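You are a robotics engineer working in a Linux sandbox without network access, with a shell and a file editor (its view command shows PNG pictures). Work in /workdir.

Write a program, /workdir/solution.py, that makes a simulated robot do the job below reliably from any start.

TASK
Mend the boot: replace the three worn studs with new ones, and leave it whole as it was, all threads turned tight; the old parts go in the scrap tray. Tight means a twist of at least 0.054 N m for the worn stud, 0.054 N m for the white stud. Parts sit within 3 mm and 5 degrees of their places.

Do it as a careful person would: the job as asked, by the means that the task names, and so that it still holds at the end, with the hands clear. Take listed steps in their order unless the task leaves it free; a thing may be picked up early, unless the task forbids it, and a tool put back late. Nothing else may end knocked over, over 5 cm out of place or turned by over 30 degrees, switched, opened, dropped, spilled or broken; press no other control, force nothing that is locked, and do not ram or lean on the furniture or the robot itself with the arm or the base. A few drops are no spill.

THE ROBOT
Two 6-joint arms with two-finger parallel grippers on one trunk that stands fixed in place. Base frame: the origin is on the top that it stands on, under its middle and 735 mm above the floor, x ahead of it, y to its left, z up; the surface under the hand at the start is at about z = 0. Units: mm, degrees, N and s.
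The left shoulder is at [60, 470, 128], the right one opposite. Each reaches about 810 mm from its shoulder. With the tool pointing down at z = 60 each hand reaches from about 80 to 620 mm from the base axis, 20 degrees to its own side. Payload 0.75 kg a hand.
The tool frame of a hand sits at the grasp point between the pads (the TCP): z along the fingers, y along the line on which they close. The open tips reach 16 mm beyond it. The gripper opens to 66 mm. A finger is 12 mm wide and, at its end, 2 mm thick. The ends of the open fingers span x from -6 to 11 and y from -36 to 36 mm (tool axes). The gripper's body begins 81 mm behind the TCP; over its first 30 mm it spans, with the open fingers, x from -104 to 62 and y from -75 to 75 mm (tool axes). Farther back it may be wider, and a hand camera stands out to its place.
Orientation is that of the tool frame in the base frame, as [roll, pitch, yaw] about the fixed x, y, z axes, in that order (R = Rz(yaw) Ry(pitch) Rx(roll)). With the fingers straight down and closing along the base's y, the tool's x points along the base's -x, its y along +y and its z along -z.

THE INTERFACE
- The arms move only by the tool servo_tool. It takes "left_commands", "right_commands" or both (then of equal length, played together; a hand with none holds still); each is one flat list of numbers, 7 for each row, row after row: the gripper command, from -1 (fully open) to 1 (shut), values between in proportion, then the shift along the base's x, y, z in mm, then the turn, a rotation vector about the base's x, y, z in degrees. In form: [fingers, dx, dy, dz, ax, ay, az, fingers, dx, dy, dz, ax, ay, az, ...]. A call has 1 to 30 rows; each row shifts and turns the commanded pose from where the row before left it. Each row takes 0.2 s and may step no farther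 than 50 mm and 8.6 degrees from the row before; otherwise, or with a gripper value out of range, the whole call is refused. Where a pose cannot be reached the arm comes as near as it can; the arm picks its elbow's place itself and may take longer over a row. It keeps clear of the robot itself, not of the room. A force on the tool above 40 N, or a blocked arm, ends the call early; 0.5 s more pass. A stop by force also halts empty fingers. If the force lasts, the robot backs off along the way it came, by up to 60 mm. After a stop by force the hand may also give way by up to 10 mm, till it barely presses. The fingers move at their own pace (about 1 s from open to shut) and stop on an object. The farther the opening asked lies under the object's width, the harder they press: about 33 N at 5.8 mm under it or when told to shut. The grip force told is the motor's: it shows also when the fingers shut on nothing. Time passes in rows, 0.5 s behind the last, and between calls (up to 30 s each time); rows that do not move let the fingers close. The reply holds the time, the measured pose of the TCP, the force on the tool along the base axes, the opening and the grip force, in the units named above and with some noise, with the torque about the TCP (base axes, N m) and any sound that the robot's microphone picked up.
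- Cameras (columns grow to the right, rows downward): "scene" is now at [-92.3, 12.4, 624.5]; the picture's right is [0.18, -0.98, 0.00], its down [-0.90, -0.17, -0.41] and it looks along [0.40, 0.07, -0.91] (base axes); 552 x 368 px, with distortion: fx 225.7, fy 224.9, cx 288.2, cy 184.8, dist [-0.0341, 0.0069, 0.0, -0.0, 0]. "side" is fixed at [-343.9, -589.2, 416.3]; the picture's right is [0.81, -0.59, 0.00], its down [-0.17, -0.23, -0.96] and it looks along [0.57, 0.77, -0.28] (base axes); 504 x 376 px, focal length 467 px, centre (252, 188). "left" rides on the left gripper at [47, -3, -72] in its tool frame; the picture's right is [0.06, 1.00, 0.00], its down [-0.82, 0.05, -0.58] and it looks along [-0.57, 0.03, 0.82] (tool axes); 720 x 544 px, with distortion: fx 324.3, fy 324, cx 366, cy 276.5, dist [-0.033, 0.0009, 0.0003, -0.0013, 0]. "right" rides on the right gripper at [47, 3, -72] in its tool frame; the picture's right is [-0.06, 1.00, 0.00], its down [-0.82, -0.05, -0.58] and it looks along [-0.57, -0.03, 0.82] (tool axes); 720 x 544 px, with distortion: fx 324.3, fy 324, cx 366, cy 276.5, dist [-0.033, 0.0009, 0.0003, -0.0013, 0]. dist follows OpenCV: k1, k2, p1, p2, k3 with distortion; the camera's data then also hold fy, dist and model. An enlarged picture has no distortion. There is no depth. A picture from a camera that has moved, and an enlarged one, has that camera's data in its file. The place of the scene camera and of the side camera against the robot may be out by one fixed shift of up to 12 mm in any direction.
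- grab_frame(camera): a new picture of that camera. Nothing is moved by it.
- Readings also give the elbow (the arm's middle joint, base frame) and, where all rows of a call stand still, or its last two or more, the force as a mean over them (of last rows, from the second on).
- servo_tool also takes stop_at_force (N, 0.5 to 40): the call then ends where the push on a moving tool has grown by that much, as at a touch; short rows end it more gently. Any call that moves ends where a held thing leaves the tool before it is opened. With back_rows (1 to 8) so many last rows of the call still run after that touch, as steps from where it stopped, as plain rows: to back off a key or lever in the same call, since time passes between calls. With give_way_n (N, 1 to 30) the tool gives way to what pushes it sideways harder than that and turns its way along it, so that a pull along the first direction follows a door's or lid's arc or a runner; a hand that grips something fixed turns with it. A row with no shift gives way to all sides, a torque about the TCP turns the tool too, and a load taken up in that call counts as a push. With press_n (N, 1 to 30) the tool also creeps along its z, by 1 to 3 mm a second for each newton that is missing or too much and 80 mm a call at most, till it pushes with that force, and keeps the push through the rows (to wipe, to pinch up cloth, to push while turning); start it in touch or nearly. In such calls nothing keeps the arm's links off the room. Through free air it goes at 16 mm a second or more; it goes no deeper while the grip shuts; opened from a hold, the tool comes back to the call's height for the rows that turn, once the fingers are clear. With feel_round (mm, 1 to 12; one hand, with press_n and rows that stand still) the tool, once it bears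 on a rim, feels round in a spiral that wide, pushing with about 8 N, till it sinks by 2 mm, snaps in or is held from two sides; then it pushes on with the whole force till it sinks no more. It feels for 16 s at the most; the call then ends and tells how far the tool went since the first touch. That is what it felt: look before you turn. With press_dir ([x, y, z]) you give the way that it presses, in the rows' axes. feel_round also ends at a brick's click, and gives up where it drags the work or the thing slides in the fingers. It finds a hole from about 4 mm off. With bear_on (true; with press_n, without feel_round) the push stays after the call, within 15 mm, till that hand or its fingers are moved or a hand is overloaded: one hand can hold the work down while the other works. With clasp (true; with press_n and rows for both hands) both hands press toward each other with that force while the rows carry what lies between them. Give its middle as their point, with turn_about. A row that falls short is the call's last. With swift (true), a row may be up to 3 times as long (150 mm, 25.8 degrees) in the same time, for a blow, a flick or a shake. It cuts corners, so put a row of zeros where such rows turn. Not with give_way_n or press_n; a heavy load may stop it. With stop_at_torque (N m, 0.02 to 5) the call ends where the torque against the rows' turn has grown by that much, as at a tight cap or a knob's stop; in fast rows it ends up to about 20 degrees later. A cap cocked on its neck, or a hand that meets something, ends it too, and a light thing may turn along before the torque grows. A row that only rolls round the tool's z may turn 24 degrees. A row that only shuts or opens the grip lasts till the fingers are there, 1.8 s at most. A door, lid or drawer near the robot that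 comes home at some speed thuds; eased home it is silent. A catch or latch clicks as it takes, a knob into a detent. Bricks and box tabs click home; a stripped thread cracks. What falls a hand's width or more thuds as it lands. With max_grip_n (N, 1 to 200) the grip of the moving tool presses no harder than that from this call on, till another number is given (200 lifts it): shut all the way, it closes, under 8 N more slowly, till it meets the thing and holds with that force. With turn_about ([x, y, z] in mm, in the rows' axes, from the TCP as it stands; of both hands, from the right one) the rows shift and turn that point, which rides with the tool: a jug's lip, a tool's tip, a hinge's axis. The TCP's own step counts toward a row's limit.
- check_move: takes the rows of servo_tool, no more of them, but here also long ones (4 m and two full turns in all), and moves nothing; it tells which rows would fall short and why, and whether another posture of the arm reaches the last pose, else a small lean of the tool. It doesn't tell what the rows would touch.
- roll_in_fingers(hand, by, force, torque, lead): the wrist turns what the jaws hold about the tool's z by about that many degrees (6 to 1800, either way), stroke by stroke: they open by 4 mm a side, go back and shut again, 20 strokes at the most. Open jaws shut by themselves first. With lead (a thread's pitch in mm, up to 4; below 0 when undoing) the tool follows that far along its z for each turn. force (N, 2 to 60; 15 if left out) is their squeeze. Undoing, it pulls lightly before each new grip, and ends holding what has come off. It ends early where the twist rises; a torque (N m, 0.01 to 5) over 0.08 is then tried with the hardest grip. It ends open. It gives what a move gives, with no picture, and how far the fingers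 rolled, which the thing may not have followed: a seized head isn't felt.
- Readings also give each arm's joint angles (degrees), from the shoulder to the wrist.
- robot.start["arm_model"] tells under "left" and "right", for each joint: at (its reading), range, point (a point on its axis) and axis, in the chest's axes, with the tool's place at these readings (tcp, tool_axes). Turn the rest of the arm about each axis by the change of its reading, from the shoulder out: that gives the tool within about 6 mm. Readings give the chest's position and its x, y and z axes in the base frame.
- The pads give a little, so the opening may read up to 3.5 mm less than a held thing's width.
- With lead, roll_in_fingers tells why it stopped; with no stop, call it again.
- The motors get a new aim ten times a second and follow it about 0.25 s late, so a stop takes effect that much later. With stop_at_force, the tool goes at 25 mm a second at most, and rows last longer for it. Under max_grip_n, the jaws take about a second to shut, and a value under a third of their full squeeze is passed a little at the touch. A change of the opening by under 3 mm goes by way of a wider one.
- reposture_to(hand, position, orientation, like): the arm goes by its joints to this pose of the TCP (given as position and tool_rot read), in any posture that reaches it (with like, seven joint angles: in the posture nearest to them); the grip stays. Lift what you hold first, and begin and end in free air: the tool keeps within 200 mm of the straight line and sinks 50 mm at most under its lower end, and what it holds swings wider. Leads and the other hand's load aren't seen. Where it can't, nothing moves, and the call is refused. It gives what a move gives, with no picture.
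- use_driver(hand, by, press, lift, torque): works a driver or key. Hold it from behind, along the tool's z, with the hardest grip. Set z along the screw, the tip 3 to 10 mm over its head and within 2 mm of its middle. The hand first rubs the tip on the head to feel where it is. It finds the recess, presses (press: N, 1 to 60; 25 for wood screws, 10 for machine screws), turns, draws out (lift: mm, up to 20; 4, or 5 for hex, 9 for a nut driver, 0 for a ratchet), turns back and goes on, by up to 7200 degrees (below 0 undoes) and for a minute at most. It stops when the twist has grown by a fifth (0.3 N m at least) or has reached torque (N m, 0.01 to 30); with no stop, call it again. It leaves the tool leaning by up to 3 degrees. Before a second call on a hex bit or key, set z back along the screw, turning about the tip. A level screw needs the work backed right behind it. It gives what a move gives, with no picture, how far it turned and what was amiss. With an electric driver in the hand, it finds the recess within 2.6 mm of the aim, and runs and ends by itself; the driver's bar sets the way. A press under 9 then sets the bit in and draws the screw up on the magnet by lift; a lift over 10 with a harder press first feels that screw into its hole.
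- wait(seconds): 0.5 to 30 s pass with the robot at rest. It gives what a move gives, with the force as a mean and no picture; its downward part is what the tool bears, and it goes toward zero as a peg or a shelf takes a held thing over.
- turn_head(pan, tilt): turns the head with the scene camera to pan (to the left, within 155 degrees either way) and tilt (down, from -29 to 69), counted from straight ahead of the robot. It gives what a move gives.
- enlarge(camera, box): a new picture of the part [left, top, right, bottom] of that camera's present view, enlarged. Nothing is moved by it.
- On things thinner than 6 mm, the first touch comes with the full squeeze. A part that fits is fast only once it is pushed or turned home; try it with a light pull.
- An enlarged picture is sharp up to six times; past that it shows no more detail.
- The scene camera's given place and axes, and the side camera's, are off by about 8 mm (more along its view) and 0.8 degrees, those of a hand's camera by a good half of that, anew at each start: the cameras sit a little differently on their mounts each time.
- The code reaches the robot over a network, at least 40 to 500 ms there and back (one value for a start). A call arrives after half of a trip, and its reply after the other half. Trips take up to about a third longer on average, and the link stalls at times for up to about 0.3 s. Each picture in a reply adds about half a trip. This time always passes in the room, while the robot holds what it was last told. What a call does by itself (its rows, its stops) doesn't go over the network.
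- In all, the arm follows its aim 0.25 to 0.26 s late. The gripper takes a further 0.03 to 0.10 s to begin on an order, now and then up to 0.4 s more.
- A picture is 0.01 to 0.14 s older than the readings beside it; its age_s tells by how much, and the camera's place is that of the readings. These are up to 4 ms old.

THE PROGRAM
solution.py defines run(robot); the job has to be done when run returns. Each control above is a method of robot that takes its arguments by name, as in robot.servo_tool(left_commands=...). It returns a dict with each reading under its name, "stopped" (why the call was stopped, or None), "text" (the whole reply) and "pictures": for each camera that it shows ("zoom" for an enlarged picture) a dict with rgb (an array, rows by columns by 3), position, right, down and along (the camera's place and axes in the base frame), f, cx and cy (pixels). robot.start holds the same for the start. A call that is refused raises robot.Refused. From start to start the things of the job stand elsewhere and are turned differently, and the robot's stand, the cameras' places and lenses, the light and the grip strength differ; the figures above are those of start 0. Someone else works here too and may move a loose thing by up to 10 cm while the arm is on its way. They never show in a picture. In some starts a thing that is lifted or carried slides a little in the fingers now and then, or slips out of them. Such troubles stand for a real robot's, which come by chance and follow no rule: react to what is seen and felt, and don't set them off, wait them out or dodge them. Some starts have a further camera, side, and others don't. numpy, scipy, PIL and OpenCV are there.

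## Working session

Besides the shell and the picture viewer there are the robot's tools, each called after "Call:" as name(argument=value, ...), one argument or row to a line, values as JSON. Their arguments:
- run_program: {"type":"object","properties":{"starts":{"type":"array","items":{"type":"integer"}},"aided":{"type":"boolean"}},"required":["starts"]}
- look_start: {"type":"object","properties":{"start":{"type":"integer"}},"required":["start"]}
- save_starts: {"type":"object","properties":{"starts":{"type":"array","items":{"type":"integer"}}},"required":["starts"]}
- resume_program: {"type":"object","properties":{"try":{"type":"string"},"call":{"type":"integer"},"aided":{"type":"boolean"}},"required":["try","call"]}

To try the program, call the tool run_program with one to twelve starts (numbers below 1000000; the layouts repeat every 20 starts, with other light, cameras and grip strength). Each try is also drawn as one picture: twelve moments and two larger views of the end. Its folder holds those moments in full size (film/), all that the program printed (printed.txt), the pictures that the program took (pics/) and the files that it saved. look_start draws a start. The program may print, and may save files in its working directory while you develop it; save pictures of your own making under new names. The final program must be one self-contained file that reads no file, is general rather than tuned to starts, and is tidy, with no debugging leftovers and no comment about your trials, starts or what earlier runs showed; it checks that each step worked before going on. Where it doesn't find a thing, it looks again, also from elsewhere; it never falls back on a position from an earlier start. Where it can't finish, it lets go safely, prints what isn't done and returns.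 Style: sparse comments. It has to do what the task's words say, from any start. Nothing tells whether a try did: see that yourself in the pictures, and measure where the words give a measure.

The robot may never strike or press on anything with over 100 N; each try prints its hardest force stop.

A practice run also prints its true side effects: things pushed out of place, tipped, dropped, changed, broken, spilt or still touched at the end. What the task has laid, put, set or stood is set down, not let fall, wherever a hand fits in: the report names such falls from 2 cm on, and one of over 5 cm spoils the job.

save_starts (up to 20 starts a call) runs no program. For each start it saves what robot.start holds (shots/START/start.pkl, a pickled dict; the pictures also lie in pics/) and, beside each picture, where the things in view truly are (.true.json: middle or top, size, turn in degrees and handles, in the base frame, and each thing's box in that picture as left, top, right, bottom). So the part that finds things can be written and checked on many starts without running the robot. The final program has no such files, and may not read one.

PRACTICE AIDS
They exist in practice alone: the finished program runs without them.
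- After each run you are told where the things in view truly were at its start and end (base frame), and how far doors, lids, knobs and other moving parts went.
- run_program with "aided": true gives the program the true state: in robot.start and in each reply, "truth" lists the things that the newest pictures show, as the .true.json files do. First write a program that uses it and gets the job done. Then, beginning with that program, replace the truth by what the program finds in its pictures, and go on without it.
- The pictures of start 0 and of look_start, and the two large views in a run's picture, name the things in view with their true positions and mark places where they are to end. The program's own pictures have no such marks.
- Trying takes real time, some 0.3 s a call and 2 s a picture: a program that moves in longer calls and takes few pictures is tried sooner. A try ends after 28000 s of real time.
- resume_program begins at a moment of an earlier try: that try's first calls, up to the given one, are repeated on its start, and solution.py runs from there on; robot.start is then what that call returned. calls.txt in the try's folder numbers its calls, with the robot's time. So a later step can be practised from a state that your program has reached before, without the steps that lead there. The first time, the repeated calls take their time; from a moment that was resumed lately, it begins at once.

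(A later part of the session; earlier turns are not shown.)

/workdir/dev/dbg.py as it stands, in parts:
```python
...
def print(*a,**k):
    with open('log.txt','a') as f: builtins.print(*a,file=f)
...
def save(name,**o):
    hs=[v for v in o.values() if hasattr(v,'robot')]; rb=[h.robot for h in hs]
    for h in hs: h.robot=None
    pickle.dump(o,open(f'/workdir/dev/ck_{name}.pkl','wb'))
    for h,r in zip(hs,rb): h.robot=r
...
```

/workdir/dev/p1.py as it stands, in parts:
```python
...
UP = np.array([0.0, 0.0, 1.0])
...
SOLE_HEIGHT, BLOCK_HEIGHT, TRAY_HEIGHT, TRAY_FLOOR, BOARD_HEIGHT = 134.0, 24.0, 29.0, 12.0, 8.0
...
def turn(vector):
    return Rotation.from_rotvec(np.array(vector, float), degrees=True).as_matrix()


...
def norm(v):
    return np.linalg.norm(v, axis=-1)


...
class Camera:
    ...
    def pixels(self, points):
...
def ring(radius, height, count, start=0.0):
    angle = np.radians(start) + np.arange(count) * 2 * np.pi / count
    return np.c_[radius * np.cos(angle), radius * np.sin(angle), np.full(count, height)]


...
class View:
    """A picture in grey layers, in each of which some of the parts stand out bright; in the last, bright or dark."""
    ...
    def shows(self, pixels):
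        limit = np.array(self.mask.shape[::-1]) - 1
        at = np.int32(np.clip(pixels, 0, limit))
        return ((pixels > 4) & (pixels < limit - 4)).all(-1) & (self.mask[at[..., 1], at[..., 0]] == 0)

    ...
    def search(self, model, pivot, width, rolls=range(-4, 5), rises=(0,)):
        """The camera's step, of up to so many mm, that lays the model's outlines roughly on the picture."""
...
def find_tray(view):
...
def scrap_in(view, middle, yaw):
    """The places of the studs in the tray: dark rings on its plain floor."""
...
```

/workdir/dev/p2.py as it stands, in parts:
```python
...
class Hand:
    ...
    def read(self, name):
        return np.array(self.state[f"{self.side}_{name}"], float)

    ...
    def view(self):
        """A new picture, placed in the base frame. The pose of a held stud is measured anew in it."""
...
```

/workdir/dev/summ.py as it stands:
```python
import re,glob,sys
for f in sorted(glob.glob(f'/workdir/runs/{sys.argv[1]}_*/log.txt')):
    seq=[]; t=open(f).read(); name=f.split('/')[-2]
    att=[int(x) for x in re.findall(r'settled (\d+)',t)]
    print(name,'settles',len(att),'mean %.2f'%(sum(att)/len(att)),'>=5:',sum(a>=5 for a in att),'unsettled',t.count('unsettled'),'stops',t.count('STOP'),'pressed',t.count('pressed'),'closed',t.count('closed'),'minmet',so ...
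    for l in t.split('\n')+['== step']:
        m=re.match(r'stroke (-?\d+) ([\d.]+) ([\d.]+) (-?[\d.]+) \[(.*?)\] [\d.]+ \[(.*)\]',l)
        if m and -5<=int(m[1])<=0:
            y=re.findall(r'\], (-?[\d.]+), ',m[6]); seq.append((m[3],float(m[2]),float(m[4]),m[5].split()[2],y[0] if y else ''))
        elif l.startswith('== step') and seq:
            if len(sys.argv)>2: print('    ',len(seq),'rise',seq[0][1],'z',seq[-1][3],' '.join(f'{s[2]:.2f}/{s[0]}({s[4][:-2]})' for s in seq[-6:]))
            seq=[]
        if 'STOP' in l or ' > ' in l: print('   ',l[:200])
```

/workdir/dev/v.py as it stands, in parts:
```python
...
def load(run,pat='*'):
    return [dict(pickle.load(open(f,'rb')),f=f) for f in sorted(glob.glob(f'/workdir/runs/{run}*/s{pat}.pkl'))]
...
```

Call:
run_program(
  starts=[269,276,271,267,275,272,273,262,278,289,296,279],
  aided=true,
)

```text
start 269: the program ran to its end; ended at 1354 s after 640 calls; force stops 0; side effects: none; picture: runs/038_start269/film.png
truly, at the start (base frame, mm): white stud middle [297.0, -161.0, 31.0], turned -90.0 degrees; white stud middle [336.0, -48.0, 140.0], turned -90.0 degrees; white stud middle [278.0, 10.0, 140.0], turned -90.0 degrees; white stud middle [297.0, -208.0, 31.0], turned -90.0 degrees; white stud middle [297.0, -255.0, 31.0], turned -90.0 degrees; white stud middle [328.0, 140.0, 140.0], turned -90.0 degrees; worn stud middle [284.0, -48.0, 137.0], turned -90.0 degrees; worn stud middle [336.0, 10.0, 137.0], turned -90.0 degrees; worn stud middle [285.0, 140.0, 137.0], turned -90.0 degrees; scrap tray top [307.0, 287.0, 12.0], turned -87.0 degrees; boot stand middle [307.0, 42.0, 71.0], turned -90.0 degrees; red work board middle [307.0, 42.0, 4.0], turned -90.0 degrees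; stud block middle [297.0, -208.0, 16.0], turned -90.0 degrees; scrap tray middle [307.0, 287.0, 19.0], turned -87.0 degrees; stud leaflet middle [587.0, 139.0, 133.0], turned -101.0 degrees
truly, at the end (base frame, mm): white stud middle [335.0, 11.0, 140.0], turned -169.0 degrees; white stud middle [335.0, -47.0, 140.0], turned -90.0 degrees; white stud middle [277.0, 11.0, 140.0], turned -90.0 degrees; white stud middle [283.0, -47.0, 140.0], turned 157.0 degrees; white stud middle [285.0, 141.0, 140.0], turned -125.0 degrees; white stud middle [328.0, 141.0, 140.0], turned -90.0 degrees; worn stud middle [319.0, 274.0, 20.0], turned -111.0 degrees; worn stud middle [285.0, 294.0, 20.0], turned 147.0 degrees; worn stud middle [319.0, 300.0, 21.0], turned 113.0 degrees; scrap tray top [309.0, 285.0, 12.0], turned -87.0 degrees; scrap tray middle [309.0, 285.0, 19.0], turned -87.0 degrees; stud block middle [297.0, -208.0, 16.0], turned -90.0 degrees; boot stand middle [307.0, 43.0, 71.0], turned -90.0 degrees
Done: three new studs are tight, the worn ones lie in the tray.

start 276: the program ran to its end; ended at 953 s after 596 calls; force stops 0; side effects: none; picture: runs/038_start276/film.png
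truly, at the start (base frame, mm): white stud middle [297.0, -211.0, 31.0], turned -90.0 degrees; white stud middle [336.0, -98.0, 140.0], turned -90.0 degrees; white stud middle [278.0, -40.0, 140.0], turned -90.0 degrees; white stud middle [297.0, -258.0, 31.0], turned -90.0 degrees; white stud middle [297.0, -305.0, 31.0], turned -90.0 degrees; white stud middle [328.0, 90.0, 140.0], turned -90.0 degrees; worn stud middle [284.0, -98.0, 137.0], turned -90.0 degrees; worn stud middle [336.0, -40.0, 137.0], turned -90.0 degrees; worn stud middle [285.0, 90.0, 137.0], turned -90.0 degrees; scrap tray top [307.0, 237.0, 12.0], turned -87.0 degrees; boot stand middle [307.0, -8.0, 71.0], turned -90.0 degrees; stud block middle [297.0, -258.0, 16.0], turned -90.0 degrees; red work board middle [307.0, -8.0, 4.0], turned -90.0 degrees; scrap tray middle [307.0, 237.0, 19.0], turned -87.0 degrees; stud leaflet middle [572.0, 80.0, 133.0], turned -91.0 degrees
truly, at the end (base frame, mm): white stud middle [334.0, -39.0, 140.0], turned -123.0 degrees; white stud middle [334.0, -97.0, 140.0], turned -90.0 degrees; white stud middle [276.0, -39.0, 140.0], turned -90.0 degrees; white stud middle [283.0, 91.0, 140.0], turned 97.0 degrees; white stud middle [282.0, -97.0, 140.0], turned 119.0 degrees; white stud middle [326.0, 91.0, 140.0], turned -90.0 degrees; worn stud middle [315.0, 227.0, 20.0], turned 179.0 degrees; worn stud middle [297.0, 266.0, 20.0], turned 163.0 degrees; worn stud middle [296.0, 240.0, 21.0], turned 106.0 degrees; scrap tray top [307.0, 237.0, 12.0], turned -87.0 degrees; stud block middle [297.0, -258.0, 16.0], turned -90.0 degrees; scrap tray middle [307.0, 237.0, 19.0], turned -87.0 degrees
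Done: three new studs are tight, the worn ones lie in the tray.

start 271: the program ran to its end; ended at 1117 s after 574 calls; force stops 0; side effects: none; picture: runs/038_start271/film.png
truly, at the start (base frame, mm): white stud middle [147.0, -211.0, 31.0], turned -90.0 degrees; white stud middle [186.0, -98.0, 140.0], turned -90.0 degrees; white stud middle [128.0, -40.0, 140.0], turned -90.0 degrees; white stud middle [147.0, -258.0, 31.0], turned -90.0 degrees; white stud middle [147.0, -305.0, 31.0], turned -90.0 degrees; white stud middle [178.0, 90.0, 140.0], turned -90.0 degrees; worn stud middle [134.0, -98.0, 137.0], turned -90.0 degrees; worn stud middle [186.0, -40.0, 137.0], turned -90.0 degrees; worn stud middle [135.0, 90.0, 137.0], turned -90.0 degrees; scrap tray top [157.0, 237.0, 12.0], turned -87.0 degrees; stud block middle [147.0, -258.0, 16.0], turned -90.0 degrees; stud leaflet middle [483.0, -68.0, 133.0], turned -93.0 degrees; boot stand middle [157.0, -8.0, 71.0], turned -90.0 degrees; scrap tray middle [157.0, 237.0, 19.0], turned -87.0 degrees
truly, at the end (base frame, mm): white stud middle [185.0, -39.0, 140.0], turned -110.0 degrees; white stud middle [185.0, -97.0, 140.0], turned -90.0 degrees; white stud middle [127.0, -39.0, 140.0], turned -90.0 degrees; white stud middle [133.0, -97.0, 140.0], turned -165.0 degrees; white stud middle [135.0, 91.0, 140.0], turned 111.0 degrees; white stud middle [178.0, 91.0, 140.0], turned -90.0 degrees; worn stud middle [171.0, 220.0, 21.0], turned 164.0 degrees; worn stud middle [162.0, 275.0, 20.0], turned 152.0 degrees; worn stud middle [150.0, 246.0, 21.0], turned 101.0 degrees; scrap tray top [158.0, 237.0, 12.0], turned -87.0 degrees; stud block middle [147.0, -257.0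, 16.0], turned -90.0 degrees; scrap tray middle [158.0, 237.0, 19.0], turned -87.0 degrees
Done: three new studs are tight, the worn ones lie in the tray.

start 267: the program ran to its end; ended at 1129 s after 600 calls; force stops 0; side effects: none; picture: runs/038_start267/film.png
truly, at the start (base frame, mm): white stud middle [247.0, -161.0, 31.0], turned -90.0 degrees; white stud middle [286.0, -48.0, 140.0], turned -90.0 degrees; white stud middle [228.0, 10.0, 140.0], turned -90.0 degrees; white stud middle [247.0, -208.0, 31.0], turned -90.0 degrees; white stud middle [247.0, -255.0, 31.0], turned -90.0 degrees; white stud middle [278.0, 140.0, 140.0], turned -90.0 degrees; worn stud middle [234.0, -48.0, 137.0], turned -90.0 degrees; worn stud middle [286.0, 10.0, 137.0], turned -90.0 degrees; worn stud middle [235.0, 140.0, 137.0], turned -90.0 degrees; scrap tray top [384.0, 110.0, 9.0], turned -76.0 degrees; boot stand middle [257.0, 42.0, 71.0], turned -90.0 degrees; stud block middle [247.0, -208.0, 16.0], turned -90.0 degrees; red work board middle [257.0, 42.0, 4.0], turned -90.0 degrees; scrap tray middle [385.0, 110.0, 16.0], turned -76.0 degrees; stud leaflet middle [567.0, 112.0, 133.0], turned -93.0 degrees
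truly, at the end (base frame, mm): white stud middle [285.0, 10.0, 140.0], turned -121.0 degrees; white stud middle [285.0, -48.0, 140.0], turned -90.0 degrees; white stud middle [227.0, 10.0, 140.0], turned -90.0 degrees; white stud middle [233.0, -48.0, 140.0], turned -178.0 degrees; white stud middle [235.0, 140.0, 140.0], turned 170.0 degrees; white stud middle [278.0, 140.0, 140.0], turned -90.0 degrees; worn stud middle [404.0, 98.0, 15.0], turned -173.0 degrees; worn stud middle [408.0, 135.0, 16.0], turned 73.0 degrees; worn stud middle [380.0, 137.0, 17.0], turned 176.0 degrees; scrap tray top [384.0, 110.0, 9.0], turned -76.0 degrees; stud block middle [247.0, -209.0, 16.0], turned -90.0 degrees; scrap tray middle [385.0, 110.0, 16.0], turned -76.0 degrees; boot stand middle [257.0, 42.0, 71.0], turned -90.0 degrees
Done: three new studs are tight, the worn ones lie in the tray.

start 275: the program ran to its end; ended at 952 s after 546 calls; force stops 0; side effects: none; picture: runs/038_start275/film.png
truly, at the start (base frame, mm): white stud middle [197.0, -161.0, 31.0], turned -90.0 degrees; white stud middle [236.0, -48.0, 140.0], turned -90.0 degrees; white stud middle [178.0, 10.0, 140.0], turned -90.0 degrees; white stud middle [197.0, -208.0, 31.0], turned -90.0 degrees; white stud middle [197.0, -255.0, 31.0], turned -90.0 degrees; white stud middle [228.0, 140.0, 140.0], turned -90.0 degrees; worn stud middle [184.0, -48.0, 137.0], turned -90.0 degrees; worn stud middle [236.0, 10.0, 137.0], turned -90.0 degrees; worn stud middle [185.0, 140.0, 137.0], turned -90.0 degrees; scrap tray top [223.0, 236.0, 12.0], turned 178.0 degrees; boot stand middle [207.0, 42.0, 71.0], turned -90.0 degrees; scrap tray middle [223.0, 236.0, 19.0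], turned 178.0 degrees; stud block middle [197.0, -208.0, 16.0], turned -90.0 degrees; stud leaflet middle [493.0, 32.0, 133.0], turned -83.0 degrees; red work board middle [207.0, 42.0, 4.0], turned -90.0 degrees
truly, at the end (base frame, mm): white stud middle [235.0, 10.0, 140.0], turned -116.0 degrees; white stud middle [235.0, -48.0, 140.0], turned -90.0 degrees; white stud middle [177.0, 10.0, 140.0], turned -90.0 degrees; white stud middle [183.0, -48.0, 140.0], turned 128.0 degrees; white stud middle [185.0, 140.0, 140.0], turned 162.0 degrees; white stud middle [228.0, 140.0, 140.0], turned -90.0 degrees; worn stud middle [192.0, 261.0, 20.0], turned 7.0 degrees; worn stud middle [240.0, 246.0, 20.0], turned -180.0 degrees; worn stud middle [218.0, 251.0, 21.0], turned 94.0 degrees; scrap tray top [222.0, 236.0, 12.0], turned 178.0 degrees; scrap tray middle [222.0, 236.0, 19.0], turned 178.0 degrees; stud block middle [197.0, -208.0, 16.0], turned -90.0 degrees; boot stand middle [206.0, 42.0, 71.0], turned -90.0 degrees
Done: three new studs are tight, the worn ones lie in the tray.

start 272: the program ran to its end; ended at 1000 s after 619 calls; force stops 0; side effects: none; picture: runs/038_start272/film.png
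truly, at the start (base frame, mm): white stud middle [147.0, -161.0, 31.0], turned -90.0 degrees; white stud middle [186.0, -48.0, 140.0], turned -90.0 degrees; white stud middle [128.0, 10.0, 140.0], turned -90.0 degrees; white stud middle [147.0, -208.0, 31.0], turned -90.0 degrees; white stud middle [147.0, -255.0, 31.0], turned -90.0 degrees; white stud middle [178.0, 140.0, 140.0], turned -90.0 degrees; worn stud middle [134.0, -48.0, 137.0], turned -90.0 degrees; worn stud middle [186.0, 10.0, 137.0], turned -90.0 degrees; worn stud middle [135.0, 140.0, 137.0], turned -90.0 degrees; scrap tray top [157.0, 287.0, 12.0], turned -87.0 degrees; stud leaflet middle [428.0, 42.0, 133.0], turned -103.0 degrees; boot stand middle [157.0, 42.0, 71.0], turned -90.0 degrees; stud block middle [147.0, -208.0, 16.0], turned -90.0 degrees; scrap tray middle [157.0, 287.0, 19.0], turned -87.0 degrees; red work board middle [157.0, 42.0, 4.0], turned -90.0 degrees
truly, at the end (base frame, mm): white stud middle [186.0, 9.0, 140.0], turned -111.0 degrees; white stud middle [186.0, -49.0, 140.0], turned -90.0 degrees; white stud middle [128.0, 9.0, 140.0], turned -90.0 degrees; white stud middle [134.0, -49.0, 140.0], turned 74.0 degrees; white stud middle [135.0, 139.0, 140.0], turned 155.0 degrees; white stud middle [178.0, 139.0, 140.0], turned -90.0 degrees; worn stud middle [165.0, 268.0, 21.0], turned 161.0 degrees; worn stud middle [168.0, 301.0, 20.0], turned 97.0 degrees; worn stud middle [145.0, 280.0, 20.0], turned 105.0 degrees; scrap tray top [157.0, 287.0, 12.0], turned -87.0 degrees; scrap tray middle [157.0, 287.0, 19.0], turned -87.0 degrees; stud block middle [147.0, -208.0, 16.0], turned -90.0 degrees; stud leaflet middle [428.0, 42.0, 133.0], turned -103.0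 degrees; boot stand middle [157.0, 41.0, 71.0], turned -90.0 degrees
Trouble: the job is not whole
Trouble: the job is not whole
Trouble: the job is not whole
Trouble: the job is not whole
Trouble: the job is not whole
Trouble: the job is not whole
Not done: 1 worn studs not in the tray

start 273: the program ran to its end; ended at 901 s after 546 calls; force stops 0; side effects: none; picture: runs/038_start273/film.png
truly, at the start (base frame, mm): white stud middle [147.0, -161.0, 31.0], turned -90.0 degrees; white stud middle [186.0, -48.0, 140.0], turned -90.0 degrees; white stud middle [128.0, 10.0, 140.0], turned -90.0 degrees; white stud middle [147.0, -208.0, 31.0], turned -90.0 degrees; white stud middle [147.0, -255.0, 31.0], turned -90.0 degrees; white stud middle [178.0, 140.0, 140.0], turned -90.0 degrees; worn stud middle [134.0, -48.0, 137.0], turned -90.0 degrees; worn stud middle [186.0, 10.0, 137.0], turned -90.0 degrees; worn stud middle [135.0, 140.0, 137.0], turned -90.0 degrees; scrap tray top [157.0, 287.0, 12.0], turned -87.0 degrees; boot stand middle [157.0, 42.0, 71.0], turned -90.0 degrees; stud leaflet middle [489.0, 11.0, 133.0], turned -91.0 degrees; red work board middle [157.0, 42.0, 4.0], turned -90.0 degrees; stud block middle [147.0, -208.0, 16.0], turned -90.0 degrees; scrap tray middle [157.0, 287.0, 19.0], turned -87.0 degrees
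truly, at the end (base frame, mm): white stud middle [186.0, 9.0, 140.0], turned -114.0 degrees; white stud middle [185.0, -49.0, 140.0], turned -90.0 degrees; white stud middle [128.0, 9.0, 140.0], turned -90.0 degrees; white stud middle [133.0, -49.0, 140.0], turned 71.0 degrees; white stud middle [135.0, 139.0, 140.0], turned 161.0 degrees; white stud middle [178.0, 139.0, 140.0], turned -90.0 degrees; worn stud middle [148.0, 275.0, 21.0], turned 111.0 degrees; worn stud middle [150.0, 312.0, 20.0], turned 106.0 degrees; worn stud middle [172.0, 304.0, 21.0], turned 107.0 degrees; scrap tray top [157.0, 286.0, 12.0], turned -87.0 degrees; scrap tray middle [157.0, 286.0, 19.0], turned -87.0 degrees; stud block middle [147.0, -208.0, 16.0], turned -90.0 degrees
Done: three new studs are tight, the worn ones lie in the tray.

start 262: the program ran to its end; ended at 914 s after 566 calls; force stops 0; side effects: none; picture: runs/038_start262/film.png
truly, at the start (base frame, mm): white stud middle [247.0, -161.0, 31.0], turned -90.0 degrees; white stud middle [286.0, -48.0, 140.0], turned -90.0 degrees; white stud middle [228.0, 10.0, 140.0], turned -90.0 degrees; white stud middle [247.0, -208.0, 31.0], turned -90.0 degrees; white stud middle [247.0, -255.0, 31.0], turned -90.0 degrees; white stud middle [278.0, 140.0, 140.0], turned -90.0 degrees; worn stud middle [234.0, -48.0, 137.0], turned -90.0 degrees; worn stud middle [286.0, 10.0, 137.0], turned -90.0 degrees; worn stud middle [235.0, 140.0, 137.0], turned -90.0 degrees; scrap tray top [257.0, 287.0, 12.0], turned -87.0 degrees; boot stand middle [257.0, 42.0, 71.0], turned -90.0 degrees; stud block middle [247.0, -208.0, 16.0], turned -90.0 degrees; red work board middle [257.0, 42.0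, 4.0], turned -90.0 degrees; scrap tray middle [257.0, 287.0, 19.0], turned -87.0 degrees; stud leaflet middle [534.0, -20.0, 133.0], turned -80.0 degrees
truly, at the end (base frame, mm): white stud middle [285.0, 9.0, 140.0], turned -117.0 degrees; white stud middle [285.0, -49.0, 140.0], turned -90.0 degrees; white stud middle [227.0, 10.0, 140.0], turned -90.0 degrees; white stud middle [233.0, -48.0, 140.0], turned -173.0 degrees; white stud middle [235.0, 140.0, 140.0], turned 168.0 degrees; white stud middle [278.0, 139.0, 140.0], turned -90.0 degrees; worn stud middle [266.0, 277.0, 21.0], turned 105.0 degrees; worn stud middle [243.0, 318.0, 20.0], turned 111.0 degrees; worn stud middle [246.0, 288.0, 21.0], turned 102.0 degrees; scrap tray top [257.0, 287.0, 12.0], turned -87.0 degrees; scrap tray middle [257.0, 287.0, 19.0], turned -87.0 degrees; stud block middle [247.0, -207.0, 16.0], turned -90.0 degrees; boot stand middle [256.0, 42.0, 71.0], turned -90.0 degrees
Done: three new studs are tight, the worn ones lie in the tray.

start 278: the program ran to its end; ended at 966 s after 608 calls; force stops 0; side effects: none; picture: runs/038_start278/film.png
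truly, at the start (base frame, mm): white stud middle [247.0, -161.0, 31.0], turned -90.0 degrees; white stud middle [286.0, -48.0, 140.0], turned -90.0 degrees; white stud middle [228.0, 10.0, 140.0], turned -90.0 degrees; white stud middle [247.0, -208.0, 31.0], turned -90.0 degrees; white stud middle [247.0, -255.0, 31.0], turned -90.0 degrees; white stud middle [278.0, 140.0, 140.0], turned -90.0 degrees; worn stud middle [234.0, -48.0, 137.0], turned -90.0 degrees; worn stud middle [286.0, 10.0, 137.0], turned -90.0 degrees; worn stud middle [235.0, 140.0, 137.0], turned -90.0 degrees; scrap tray top [257.0, 287.0, 12.0], turned -87.0 degrees; boot stand middle [257.0, 42.0, 71.0], turned -90.0 degrees; red work board middle [257.0, 42.0, 4.0], turned -90.0 degrees; stud block middle [247.0, -208.0, 16.0], turned -90.0 degrees; scrap tray middle [257.0, 287.0, 19.0], turned -87.0 degrees; stud leaflet middle [555.0, 59.0, 133.0], turned -80.0 degrees
truly, at the end (base frame, mm): white stud middle [233.0, -47.0, 140.0], turned -118.0 degrees; white stud middle [285.0, -47.0, 140.0], turned -90.0 degrees; white stud middle [228.0, 11.0, 140.0], turned -90.0 degrees; white stud middle [235.0, 141.0, 140.0], turned 168.0 degrees; white stud middle [286.0, 11.0, 140.0], turned 103.0 degrees; white stud middle [278.0, 141.0, 140.0], turned -90.0 degrees; worn stud middle [237.0, 304.0, 20.0], turned 176.0 degrees; worn stud middle [269.0, 282.0, 21.0], turned 105.0 degrees; worn stud middle [266.0, 313.0, 21.0], turned 109.0 degrees; scrap tray top [257.0, 287.0, 12.0], turned -87.0 degrees; scrap tray middle [257.0, 287.0, 19.0], turned -87.0 degrees; stud block middle [247.0, -207.0, 16.0], turned -90.0 degrees; boot stand middle [257.0, 43.0, 71.0], turned -90.0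 degrees
Done: three new studs are tight, the worn ones lie in the tray.

start 289: the program ran to its end; ended at 1050 s after 638 calls; force stops 0; side effects: none; picture: runs/038_start289/film.png
truly, at the start (base frame, mm): white stud middle [297.0, -161.0, 31.0], turned -90.0 degrees; white stud middle [336.0, -48.0, 140.0], turned -90.0 degrees; white stud middle [278.0, 10.0, 140.0], turned -90.0 degrees; white stud middle [297.0, -208.0, 31.0], turned -90.0 degrees; white stud middle [297.0, -255.0, 31.0], turned -90.0 degrees; white stud middle [328.0, 140.0, 140.0], turned -90.0 degrees; worn stud middle [284.0, -48.0, 137.0], turned -90.0 degrees; worn stud middle [336.0, 10.0, 137.0], turned -90.0 degrees; worn stud middle [285.0, 140.0, 137.0], turned -90.0 degrees; scrap tray top [307.0, 287.0, 12.0], turned -87.0 degrees; boot stand middle [307.0, 42.0, 71.0], turned -90.0 degrees; stud block middle [297.0, -208.0, 16.0], turned -90.0 degrees; red work board middle [307.0, 42.0, 4.0], turned -90.0 degrees; scrap tray middle [307.0, 287.0, 19.0], turned -87.0 degrees; stud leaflet middle [587.0, 139.0, 133.0], turned -101.0 degrees
truly, at the end (base frame, mm): white stud middle [335.0, 11.0, 140.0], turned -172.0 degrees; white stud middle [335.0, -47.0, 140.0], turned -90.0 degrees; white stud middle [277.0, 11.0, 140.0], turned -90.0 degrees; white stud middle [283.0, -47.0, 140.0], turned 173.0 degrees; white stud middle [285.0, 141.0, 140.0], turned -123.0 degrees; white stud middle [328.0, 141.0, 140.0], turned -90.0 degrees; worn stud middle [311.0, 255.0, 20.0], turned -108.0 degrees; worn stud middle [294.0, 311.0, 20.0], turned 121.0 degrees; worn stud middle [315.0, 282.0, 21.0], turned -175.0 degrees; scrap tray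 top [307.0, 287.0, 12.0], turned -87.0 degrees; scrap tray middle [307.0, 287.0, 19.0], turned -87.0 degrees; stud block middle [297.0, -208.0, 16.0], turned -90.0 degrees; boot stand middle [307.0, 43.0, 71.0], turned -90.0 degrees
Done: three new studs are tight, the worn ones lie in the tray.

start 296: the program ran to its end; ended at 998 s after 596 calls; force stops 0; side effects: none; picture: runs/038_start296/film.png
truly, at the start (base frame, mm): white stud middle [297.0, -211.0, 31.0], turned -90.0 degrees; white stud middle [336.0, -98.0, 140.0], turned -90.0 degrees; white stud middle [278.0, -40.0, 140.0], turned -90.0 degrees; white stud middle [297.0, -258.0, 31.0], turned -90.0 degrees; white stud middle [297.0, -305.0, 31.0], turned -90.0 degrees; white stud middle [328.0, 90.0, 140.0], turned -90.0 degrees; worn stud middle [284.0, -98.0, 137.0], turned -90.0 degrees; worn stud middle [336.0, -40.0, 137.0], turned -90.0 degrees; worn stud middle [285.0, 90.0, 137.0], turned -90.0 degrees; scrap tray top [307.0, 237.0, 12.0], turned -87.0 degrees; boot stand middle [307.0, -8.0, 71.0], turned -90.0 degrees; stud block middle [297.0, -258.0, 16.0], turned -90.0 degrees; red work board middle [307.0, -8.0, 4.0], turned -90.0 degrees; scrap tray middle [307.0, 237.0, 19.0], turned -87.0 degrees; stud leaflet middle [572.0, 79.0, 133.0], turned -91.0 degrees
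truly, at the end (base frame, mm): white stud middle [334.0, -40.0, 140.0], turned -123.0 degrees; white stud middle [334.0, -98.0, 140.0], turned -90.0 degrees; white stud middle [276.0, -39.0, 140.0], turned -90.0 degrees; white stud middle [284.0, 91.0, 140.0], turned 102.0 degrees; white stud middle [282.0, -97.0, 140.0], turned 118.0 degrees; white stud middle [327.0, 90.0, 140.0], turned -90.0 degrees; worn stud middle [317.0, 222.0, 20.0], turned 179.0 degrees; worn stud middle [295.0, 254.0, 20.0], turned -177.0 degrees; worn stud middle [316.0, 247.0, 21.0], turned 109.0 degrees; scrap tray top [307.0, 237.0, 12.0], turned -87.0 degrees; stud block middle [297.0, -258.0, 16.0], turned -90.0 degrees; scrap tray middle [307.0, 237.0, 19.0], turned -87.0 degrees
Done: three new studs are tight, the worn ones lie in the tray.

start 279: the program ran to its end; ended at 1069 s after 578 calls; force stops 0; side effects: none; picture: runs/038_start279/film.png
truly, at the start (base frame, mm): white stud middle [197.0, -161.0, 31.0], turned -90.0 degrees; white stud middle [236.0, -48.0, 140.0], turned -90.0 degrees; white stud middle [178.0, 10.0, 140.0], turned -90.0 degrees; white stud middle [197.0, -208.0, 31.0], turned -90.0 degrees; white stud middle [197.0, -255.0, 31.0], turned -90.0 degrees; white stud middle [228.0, 140.0, 140.0], turned -90.0 degrees; worn stud middle [184.0, -48.0, 137.0], turned -90.0 degrees; worn stud middle [236.0, 10.0, 137.0], turned -90.0 degrees; worn stud middle [185.0, 140.0, 137.0], turned -90.0 degrees; scrap tray top [207.0, 287.0, 12.0], turned -87.0 degrees; boot stand middle [207.0, 42.0, 71.0], turned -90.0 degrees; stud leaflet middle [481.0, -6.0, 133.0], turned -101.0 degrees; stud block middle [197.0, -208.0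, 16.0], turned -90.0 degrees; scrap tray middle [207.0, 287.0, 19.0], turned -87.0 degrees; red work board middle [207.0, 42.0, 4.0], turned -90.0 degrees
truly, at the end (base frame, mm): white stud middle [235.0, 10.0, 140.0], turned -130.0 degrees; white stud middle [235.0, -48.0, 140.0], turned -90.0 degrees; white stud middle [177.0, 10.0, 140.0], turned -90.0 degrees; white stud middle [183.0, -48.0, 140.0], turned -172.0 degrees; white stud middle [185.0, 140.0, 140.0], turned 166.0 degrees; white stud middle [228.0, 140.0, 140.0], turned -90.0 degrees; worn stud middle [198.0, 270.0, 21.0], turned 112.0 degrees; worn stud middle [197.0, 309.0, 21.0], turned 103.0 degrees; worn stud middle [215.0, 297.0, 21.0], turned 105.0 degrees; scrap tray top [207.0, 286.0, 12.0], turned -87.0 degrees; scrap tray middle [207.0, 286.0, 19.0], turned -87.0 degrees; stud block middle [197.0, -208.0, 16.0], turned -90.0 degrees; boot stand middle [207.0, 42.0, 71.0], turned -90.0 degrees
Done: three new studs are tight, the worn ones lie in the tray.
```

```bash
cd /workdir; python3 dev/summ.py 038; grep -E "^tray|scrap count" runs/038_start272/log.txt | cut -c1-120; ls runs/038_start272/pics | tail -12; ls runs/038_start272 | head -5; tail -20 runs/038_start272/calls.txt | cut -c1-120
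```

```text
038_start262 settles 102 mean 1.08 >=5: 2 unsettled 0 stops 0 pressed 4 closed 40 minmet [0.61, 0.61, 0.62]
038_start267 settles 107 mean 1.14 >=5: 4 unsettled 0 stops 0 pressed 4 closed 42 minmet [0.67, 0.67, 0.68]
038_start269 settles 110 mean 1.25 >=5: 7 unsettled 0 stops 0 pressed 4 closed 43 minmet [0.51, 0.52, 0.64]
038_start271 settles 103 mean 1.07 >=5: 3 unsettled 0 stops 0 pressed 4 closed 40 minmet [0.56, 0.66, 0.67]
038_start272 settles 102 mean 0.79 >=5: 0 unsettled 0 stops 0 pressed 4 closed 40 minmet [0.6, 0.62, 0.67]
          attempt:495 > work:476
          attempt:495 > work:476
          attempt:495 > work:476
          attempt:495 > work:476
          attempt:495 > work:476
          attempt:495 > work:476
038_start273 settles 102 mean 0.87 >=5: 0 unsettled 0 stops 0 pressed 4 closed 40 minmet [0.44, 0.49, 0.56]
038_start275 settles 102 mean 0.86 >=5: 2 unsettled 0 stops 0 pressed 4 closed 40 minmet [0.61, 0.66, 0.68]
038_start276 settles 109 mean 1.02 >=5: 1 unsettled 0 stops 0 pressed 3 closed 44 minmet [0.59, 0.64, 0.65]
038_start278 settles 109 mean 1.12 >=5: 2 unsettled 0 stops 0 pressed 4 closed 43 minmet [0.52, 0.6, 0.65]
038_start279 settles 100 mean 1.24 >=5: 5 unsettled 0 stops 0 pressed 4 closed 39 minmet [0.68, 0.7, 0.71]
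038_start289 settles 112 mean 1.19 >=5: 4 unsettled 0 stops 0 pressed 5 closed 43 minmet [0.57, 0.6, 0.6]
038_start296 settles 111 mean 0.93 >=5: 2 unsettled 0 stops 0 pressed 3 closed 45 minmet [0.47, 0.5, 0.52]
tray 0.58 158.0 288.0 3.0 [([157.0, 287.0, 19.0], -87.0)]
   scrap count 0
tray 0.56 152.0 282.0 6.0 [([157.0, 287.0, 19.0], -87.0)]
   scrap count 1
tray 0.58 152.0 291.0 3.0 [([157.0, 287.0, 19.0], -87.0)]
   scrap count 1
tray 0.5 152.0 291.0 3.0 [([157.0, 287.0, 19.0], -87.0)]
   scrap count 2
tray 0.48 152.0 288.0 3.0 [([157.0, 287.0, 19.0], -87.0)]
   scrap count 2
tray 0.48 152.0 288.0 3.0 [([157.0, 287.0, 19.0], -87.0)]
   scrap count 2
tray 0.41 152.0 288.0 3.0 [([157.0, 287.0, 19.0], -87.0)]
   scrap count 2
tray 0.39 158.0 288.0 6.0 [([157.0, 287.0, 19.0], -87.0)]
tray 0.41 158.0 288.0 6.0 [([157.0, 287.0, 19.0], -87.0)]
   scrap count 2
tray 0.41 155.0 288.0 3.0 [([157.0, 287.0, 19.0], -87.0)]
   scrap count 2
tray 0.39 155.0 288.0 3.0 [([157.0, 287.0, 19.0], -87.0)]
tray 0.43 155.0 288.0 3.0 [([157.0, 287.0, 19.0], -87.0)]
   scrap count 2
tray 0.4 155.0 288.0 3.0 [([157.0, 287.0, 19.0], -87.0)]
   scrap count 2
tray 0.39 155.0 288.0 3.0 [([157.0, 287.0, 19.0], -87.0)]
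tray 0.42 155.0 288.0 3.0 [([157.0, 287.0, 19.0], -87.0)]
   scrap count 2
tray 0.41 155.0 288.0 3.0 [([157.0, 287.0, 19.0], -87.0)]
   scrap count 2
tray 0.39 155.0 288.0 3.0 [([157.0, 287.0, 19.0], -87.0)]
tray 0.41 155.0 288.0 3.0 [([157.0, 287.0, 19.0], -87.0)]
   scrap count 2
tray 0.38 155.0 288.0 3.0 [([157.0, 287.0, 19.0], -87.0)]
tray 0.42 155.0 288.0 3.0 [([157.0, 287.0, 19.0], -87.0)]
   scrap count 2
tray 0.42 155.0 288.0 3.0 [([157.0, 287.0, 19.0], -87.0)]
   scrap count 2
tray 0.39 155.0 288.0 3.0 [([157.0, 287.0, 19.0], -87.0)]
tray 0.43 155.0 288.0 3.0 [([157.0, 287.0, 19.0], -87.0)]
   scrap count 2
tray 0.38 155.0 288.0 3.0 [([157.0, 287.0, 19.0], -87.0)]
tray 0.42 155.0 288.0 3.0 [([157.0, 287.0, 19.0], -87.0)]
   scrap count 2
663_left.json
663_left.png
665_left.json
665_left.png
667_left.json
667_left.png
669_left.json
669_left.png
671_left.json
671_left.png
673_left.json
673_left.png
calls.txt
ck01.pkl
ck02.pkl
ck03.pkl
ck04.pkl
600 967.9 s grab_frame
601 971.2 s servo_tool
602 971.2 s grab_frame
603 974.7 s servo_tool
604 974.8 s grab_frame
605 976.6 s reposture_to
606 978.8 s servo_tool
607 978.9 s grab_frame
608 982.4 s servo_tool
609 982.4 s grab_frame
610 984.9 s servo_tool
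611 984.9 s grab_frame
612 988.2 s servo_tool
613 988.2 s grab_frame
614 991.8 s servo_tool
615 991.9 s grab_frame
616 994.3 s servo_tool
617 994.4 s grab_frame
618 996.2 s reposture_to
619 999.8 s servo_tool
```

View /workdir/runs/038_start272/pics/673_left.png

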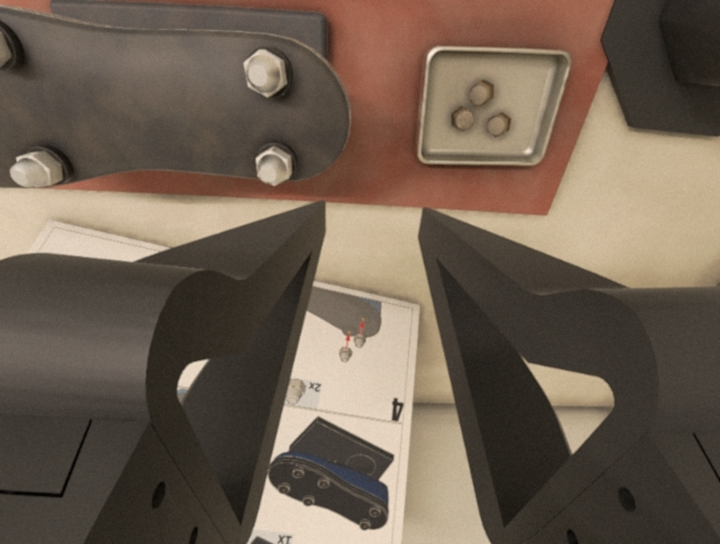

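```bash
cd /workdir; cat runs/038_start272/pics/673_left.json; echo; cat > dev/t_tray2.py <<'E'
import sys,glob,json,re,pickle; sys.path.insert(0,'/workdir/dev')
from p1 import *
out=[]
for d in sorted(glob.glob('/workdir/runs/03[5678]_*')):
    t=open(d+'/log.txt').read()
    m=re.search(r'^tray .*\[\(\[(.*?)\], (\S+)\)\]',t,re.M)
    if not m: continue
    tray=np.array(m[1].split(','),float); n=0; armed=False
    for f in sorted(glob.glob(d+'/pics/*_left.json'),key=lambda f:int(f.split('/')[-1].split('_')[0])):
        j=json.load(open(f)); p=np.array(j['position'])
        if norm(p[:2]-tray[:2])<130 and 150<p[2]<215 and np.hypot(*(p[:2]-tray[:2]))<90 and not d.split('/')[-1].startswith('037'): armed=True
        if norm(p[:2]-tray[:2])<110 and 298<p[2]<319: out.append((f,tray,float(m[2])))
pickle.dump(out,open('/workdir/dev/trays2.pkl','wb')); print(len(out))
import collections; print(collections.Counter(o[0].split('/')[3] for o in out))
E
python3 dev/t_tray2.py
```

```text
{"position": [115.6, 184.6, 309.8], "right": [-0.0211, 0.9989, -0.0405], "down": [0.8101, 0.0408, 0.5848], "along": [0.5859, -0.0205, -0.8102], "f": 324.3, "cx": 366.0, "cy": 276.5, "fy": 324.0, "dist": [-0.033, 0.0009, 0.0003, -0.0013, 0], "model": "radial", "age_s": 0.016}
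212
Counter({'037_start123': 11, '037_start124': 10, '037_start125': 10, '037_start130': 9, '036_start113': 8, '037_start126': 8, '037_start128': 8, '036_start117': 7, '036_start119': 7, '036_start121': 7, '038_start272': 5, '035_start112': 4, '035_start115': 4, '035_start122': 4, '035_start127': 4, '035_start131': 4, '035_start138': 4, '035_start151': 4, '035_start156': 4, '035_start189': 4, '035_start209': 4, '035_start229': 4, '036_start114': 4, '036_start118': 4, '036_start120': 4, '036_start138': 4, '036_start171': 4, '036_start176': 4, '036_start196': 4, '036_start249': 4, '038_start262': 4, '038_start267': 4, '038_start269': 4, '038_start271': 4, '038_start273': 4, '038_start275': 4, '038_start276': 4, '038_start278': 4, '038_start279': 4, '038_start289': 4, '038_start296': 4, '035_start176': 2})
```

```bash
cd /workdir; cat > dev/t_tray3.py <<'E'
import sys,glob,json,re,pickle,collections; sys.path.insert(0,'/workdir/dev')
from p1 import *
from PIL import Image
D=pickle.load(open('/workdir/dev/trays2.pkl','rb'))
runs=collections.defaultdict(list)
for o in D: runs[o[0].split('/')[3]].append(o)
data=[]
for r,l in runs.items():
    if len(l)==4: items=list(zip(l,range(4)))
    elif r=='038_start272': items=list(zip(l,[0,1,2,3,3]))
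    elif len(l)>4: items=[(l[0],0),(l[-1],3)]
    else: continue
    for (f,tray,yaw),n in items:
        j=json.load(open(f)); j['rgb']=np.array(Image.open(f[:-4]+'png').convert('RGB'))
        v=View(Camera(j)); s,x,y,a=find_tray(v)
        data.append((r,n,j,(s,x,y,a),tray))
pickle.dump(data,open('/workdir/dev/trays3.pkl','wb'))
for n in range(4): print(n,np.sort([d[3][0] for d in data if d[1]==n]).round(2))
tiles=[]
for r,n,j,(s,x,y,a),tray in data:
    if n!=3: continue
    g=np.stack(np.meshgrid(np.arange(-55,55,.6),np.arange(-66,66,.6),[0],indexing='ij'),-1)[:,:,0]@turn(UP*a).T+[x,y,20]
    px=Camera(j).pixels(g).astype(np.float32); im=cv2.remap(j['rgb'],px[...,0],px[...,1],cv2.INTER_CUBIC)
    c=len(scrap_in(View(Camera(j)),np.array([x,y,0]),a))
    cv2.putText(im,f'{r[-3:]} {s:.2f} n{c}',(2,14),0,.5,(0,255,255),1); tiles.append(im)
while len(tiles)%7: tiles.append(tiles[0]*0)
Image.fromarray(np.vstack([np.hstack(tiles[i:i+7]) for i in range(0,len(tiles),7)])).save('/workdir/dev/scratch/trays.png')
E
python3 dev/t_tray3.py
```

```text
0 [0.39 0.42 0.48 0.48 0.5  0.53 0.55 0.56 0.58 0.58 0.59 0.6  0.61 0.61
 0.61 0.62 0.63 0.64 0.64 0.65 0.67 0.67 0.68 0.68 0.68 0.68 0.69 0.7
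 0.71 0.72 0.74 0.77 0.78 0.78 0.78 0.79 0.79 0.8  0.82 0.85 0.89]
1 [0.34 0.45 0.53 0.54 0.55 0.56 0.57 0.61 0.62 0.63 0.63 0.63 0.64 0.64
 0.65 0.65 0.66 0.67 0.68 0.68 0.69 0.69 0.7  0.7  0.7  0.72 0.72 0.74
 0.76 0.78 0.81]
2 [0.26 0.35 0.48 0.5  0.51 0.52 0.52 0.53 0.55 0.55 0.56 0.57 0.57 0.58
 0.59 0.6  0.61 0.61 0.61 0.61 0.63 0.63 0.64 0.64 0.65 0.66 0.66 0.68
 0.69 0.69 0.69]
3 [0.22 0.28 0.34 0.35 0.37 0.4  0.4  0.43 0.44 0.44 0.44 0.45 0.46 0.46
 0.46 0.46 0.47 0.47 0.48 0.48 0.49 0.49 0.49 0.5  0.51 0.51 0.51 0.52
 0.52 0.52 0.52 0.54 0.54 0.54 0.56 0.57 0.57 0.57 0.58 0.59 0.61 0.68]
```

View /workdir/dev/scratch/trays.png

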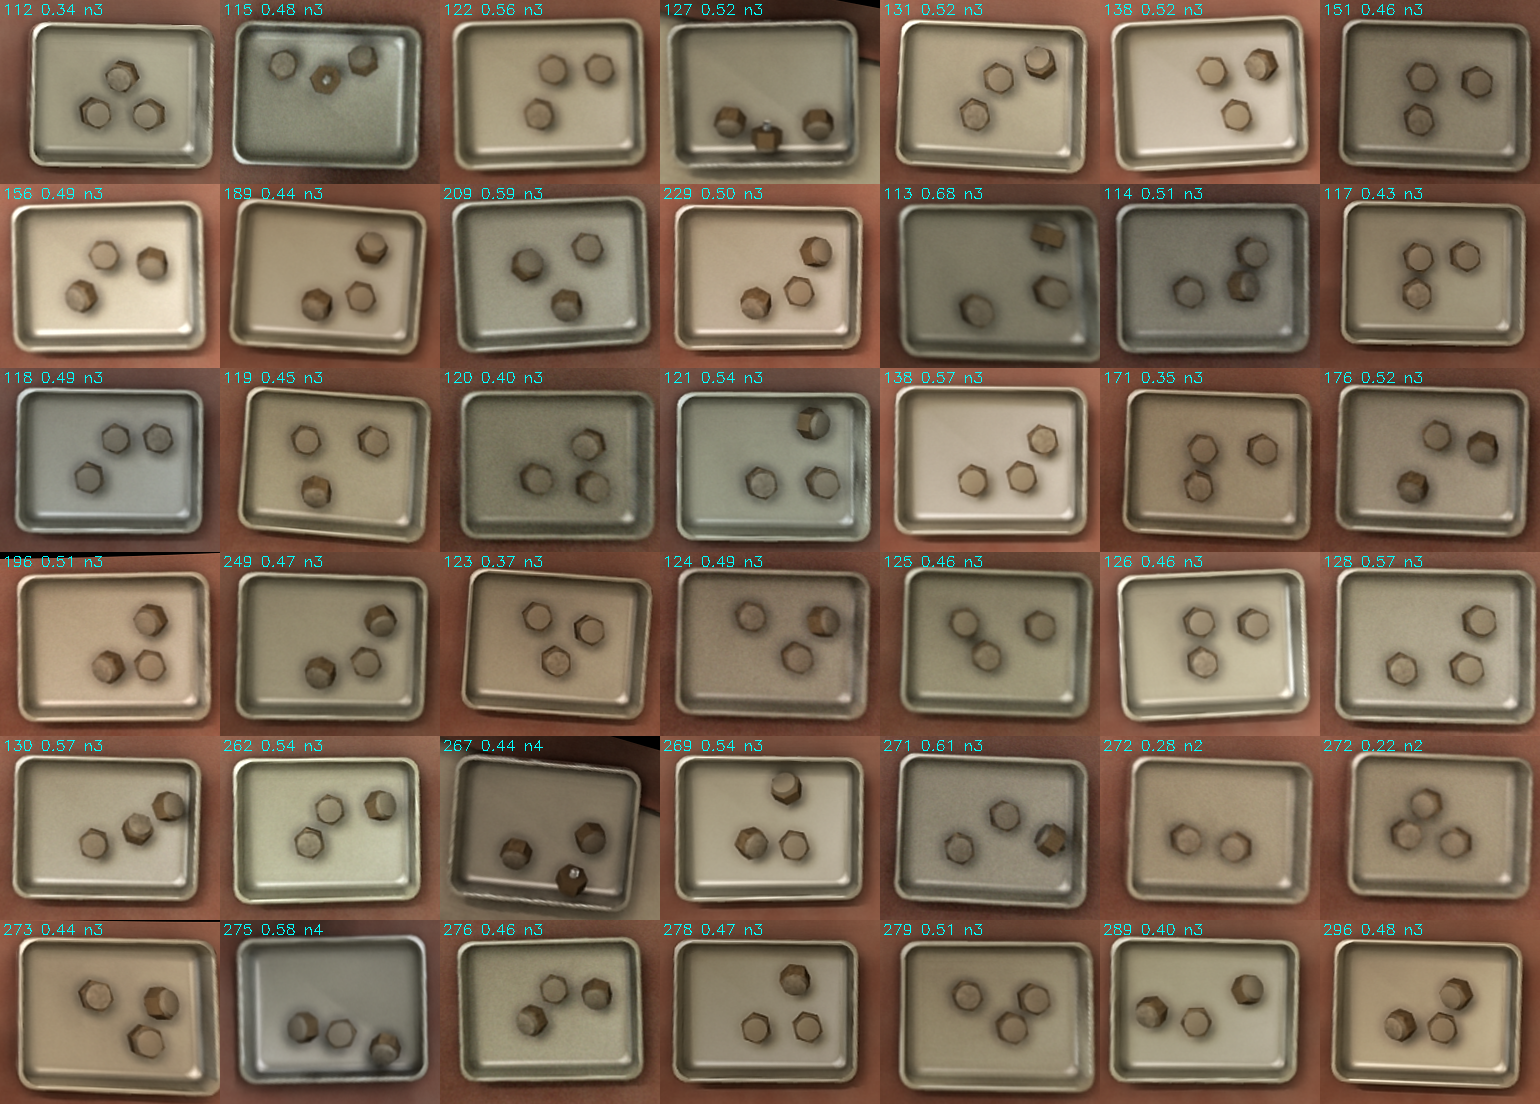

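```bash
cd /workdir; cat > dev/t_tray4.py <<'E'
import sys,pickle; sys.path.insert(0,'/workdir/dev')
from p1 import *
np.set_printoptions(precision=2,suppress=True,linewidth=200)
data=pickle.load(open('/workdir/dev/trays3.pkl','rb'))
data=[(r,2 if (r=='038_start272' and n==3 and f[0]>0.25) else n,j,f,t) for r,n,j,f,t in data]
def peaks(view,middle,yaw,mode):
    grid = np.mgrid[-36:37:1.5, -48:49:1.5, 0:1].reshape(3, -1).T
    spots = grid @ turn(UP * yaw).T + np.r_[middle[:2], TRAY_FLOOR + 8]
    pixels = view.camera.pixels(spots[:, None, None] + [ring(radius, 0, 16) for radius in (3,6, 7.5, 9, 12.5, 14)])
    R,G,B=(np.log(map_coordinates(view.rgb[..., k] + 4, [pixels[..., 1], pixels[..., 0]], order=1, mode="nearest")) for k in range(3))
    w,pc,pc2=mode
    light=B-w*(R-B)
    contrast = np.minimum(light[:, 4:].max(1), np.percentile(light, 60)) - light[:, 1:4].min(1)
    score = np.percentile(contrast, pc, axis=1)
    if pc2:
        hue=R-B; score=np.minimum(score,pc2*(np.percentile(hue[:,:2].reshape(len(hue),-1),30,axis=1)-np.median(hue)))
    score=score*view.shows(pixels[:, 0]).all(1)
    out=[]
    for _ in range(4):
        out.append(score.max()); p=spots[score.argmax(),:2]; score[norm(spots[:,:2]-p)<15]=-1
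    return out
views=[View(Camera(d[2])) for d in data]
for mode in [(0,20,0),(1,20,0),(2,20,0),(2,10,0),(3,20,0),(1,20,3),(2,20,4),(2,30,4),(2,35,0),(4,30,0)]:
    T,F=[],[]
    for v,(r,n,j,(s,x,y,a),t) in zip(views,data):
        p=peaks(v,np.array([x,y,0]),a,mode)
        if n: T.append((p[n-1],r[-3:]))
        F.append((p[n],r[-3:]))
    T.sort(); F.sort(reverse=True)
    print(mode,'true',' '.join(f'{a:.2f}/{b}' for a,b in T[:5]),'| false',' '.join(f'{a:.2f}/{b}' for a,b in F[:5]))
E
python3 dev/t_tray4.py
```

```text
(0, 20, 0) true 0.17/272 0.23/269 0.27/131 0.28/113 0.30/120 | false 0.43/112 0.42/112 0.40/112 0.28/275 0.23/267
(1, 20, 0) true 0.29/269 0.30/272 0.33/131 0.37/113 0.40/120 | false 0.51/112 0.51/112 0.51/112 0.24/275 0.23/267
(2, 20, 0) true 0.38/269 0.40/131 0.40/272 0.48/120 0.48/120 | false 0.60/112 0.59/112 0.59/112 0.23/171 0.22/272
(2, 10, 0) true 0.24/272 0.24/269 0.35/131 0.41/120 0.42/272 | false 0.49/112 0.47/112 0.47/112 0.16/267 0.15/249
(3, 20, 0) true 0.46/269 0.47/131 0.47/272 0.56/272 0.56/120 | false 0.70/112 0.67/112 0.66/112 0.26/171 0.24/272
(1, 20, 3) true 0.14/112 0.15/112 0.16/112 0.16/120 0.16/272 | false 0.19/189 0.18/278 0.17/262 0.17/123 0.16/119
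(2, 20, 4) true 0.19/112 0.20/112 0.21/112 0.22/120 0.22/272 | false 0.22/262 0.21/112 0.20/278 0.20/189 0.20/123
(2, 30, 4) true 0.19/112 0.20/112 0.22/272 0.22/112 0.22/114 | false 0.31/278 0.30/278 0.28/278 0.24/123 0.23/262
(2, 35, 0) true 0.56/272 0.65/272 0.65/114 0.65/120 0.66/115 | false 0.83/112 0.81/112 0.77/112 0.47/130 0.46/278
(4, 30, 0) true 0.68/272 0.78/114 0.79/272 0.80/272 0.80/113 | false 0.94/112 0.90/112 0.88/112 0.44/278 0.38/278
```

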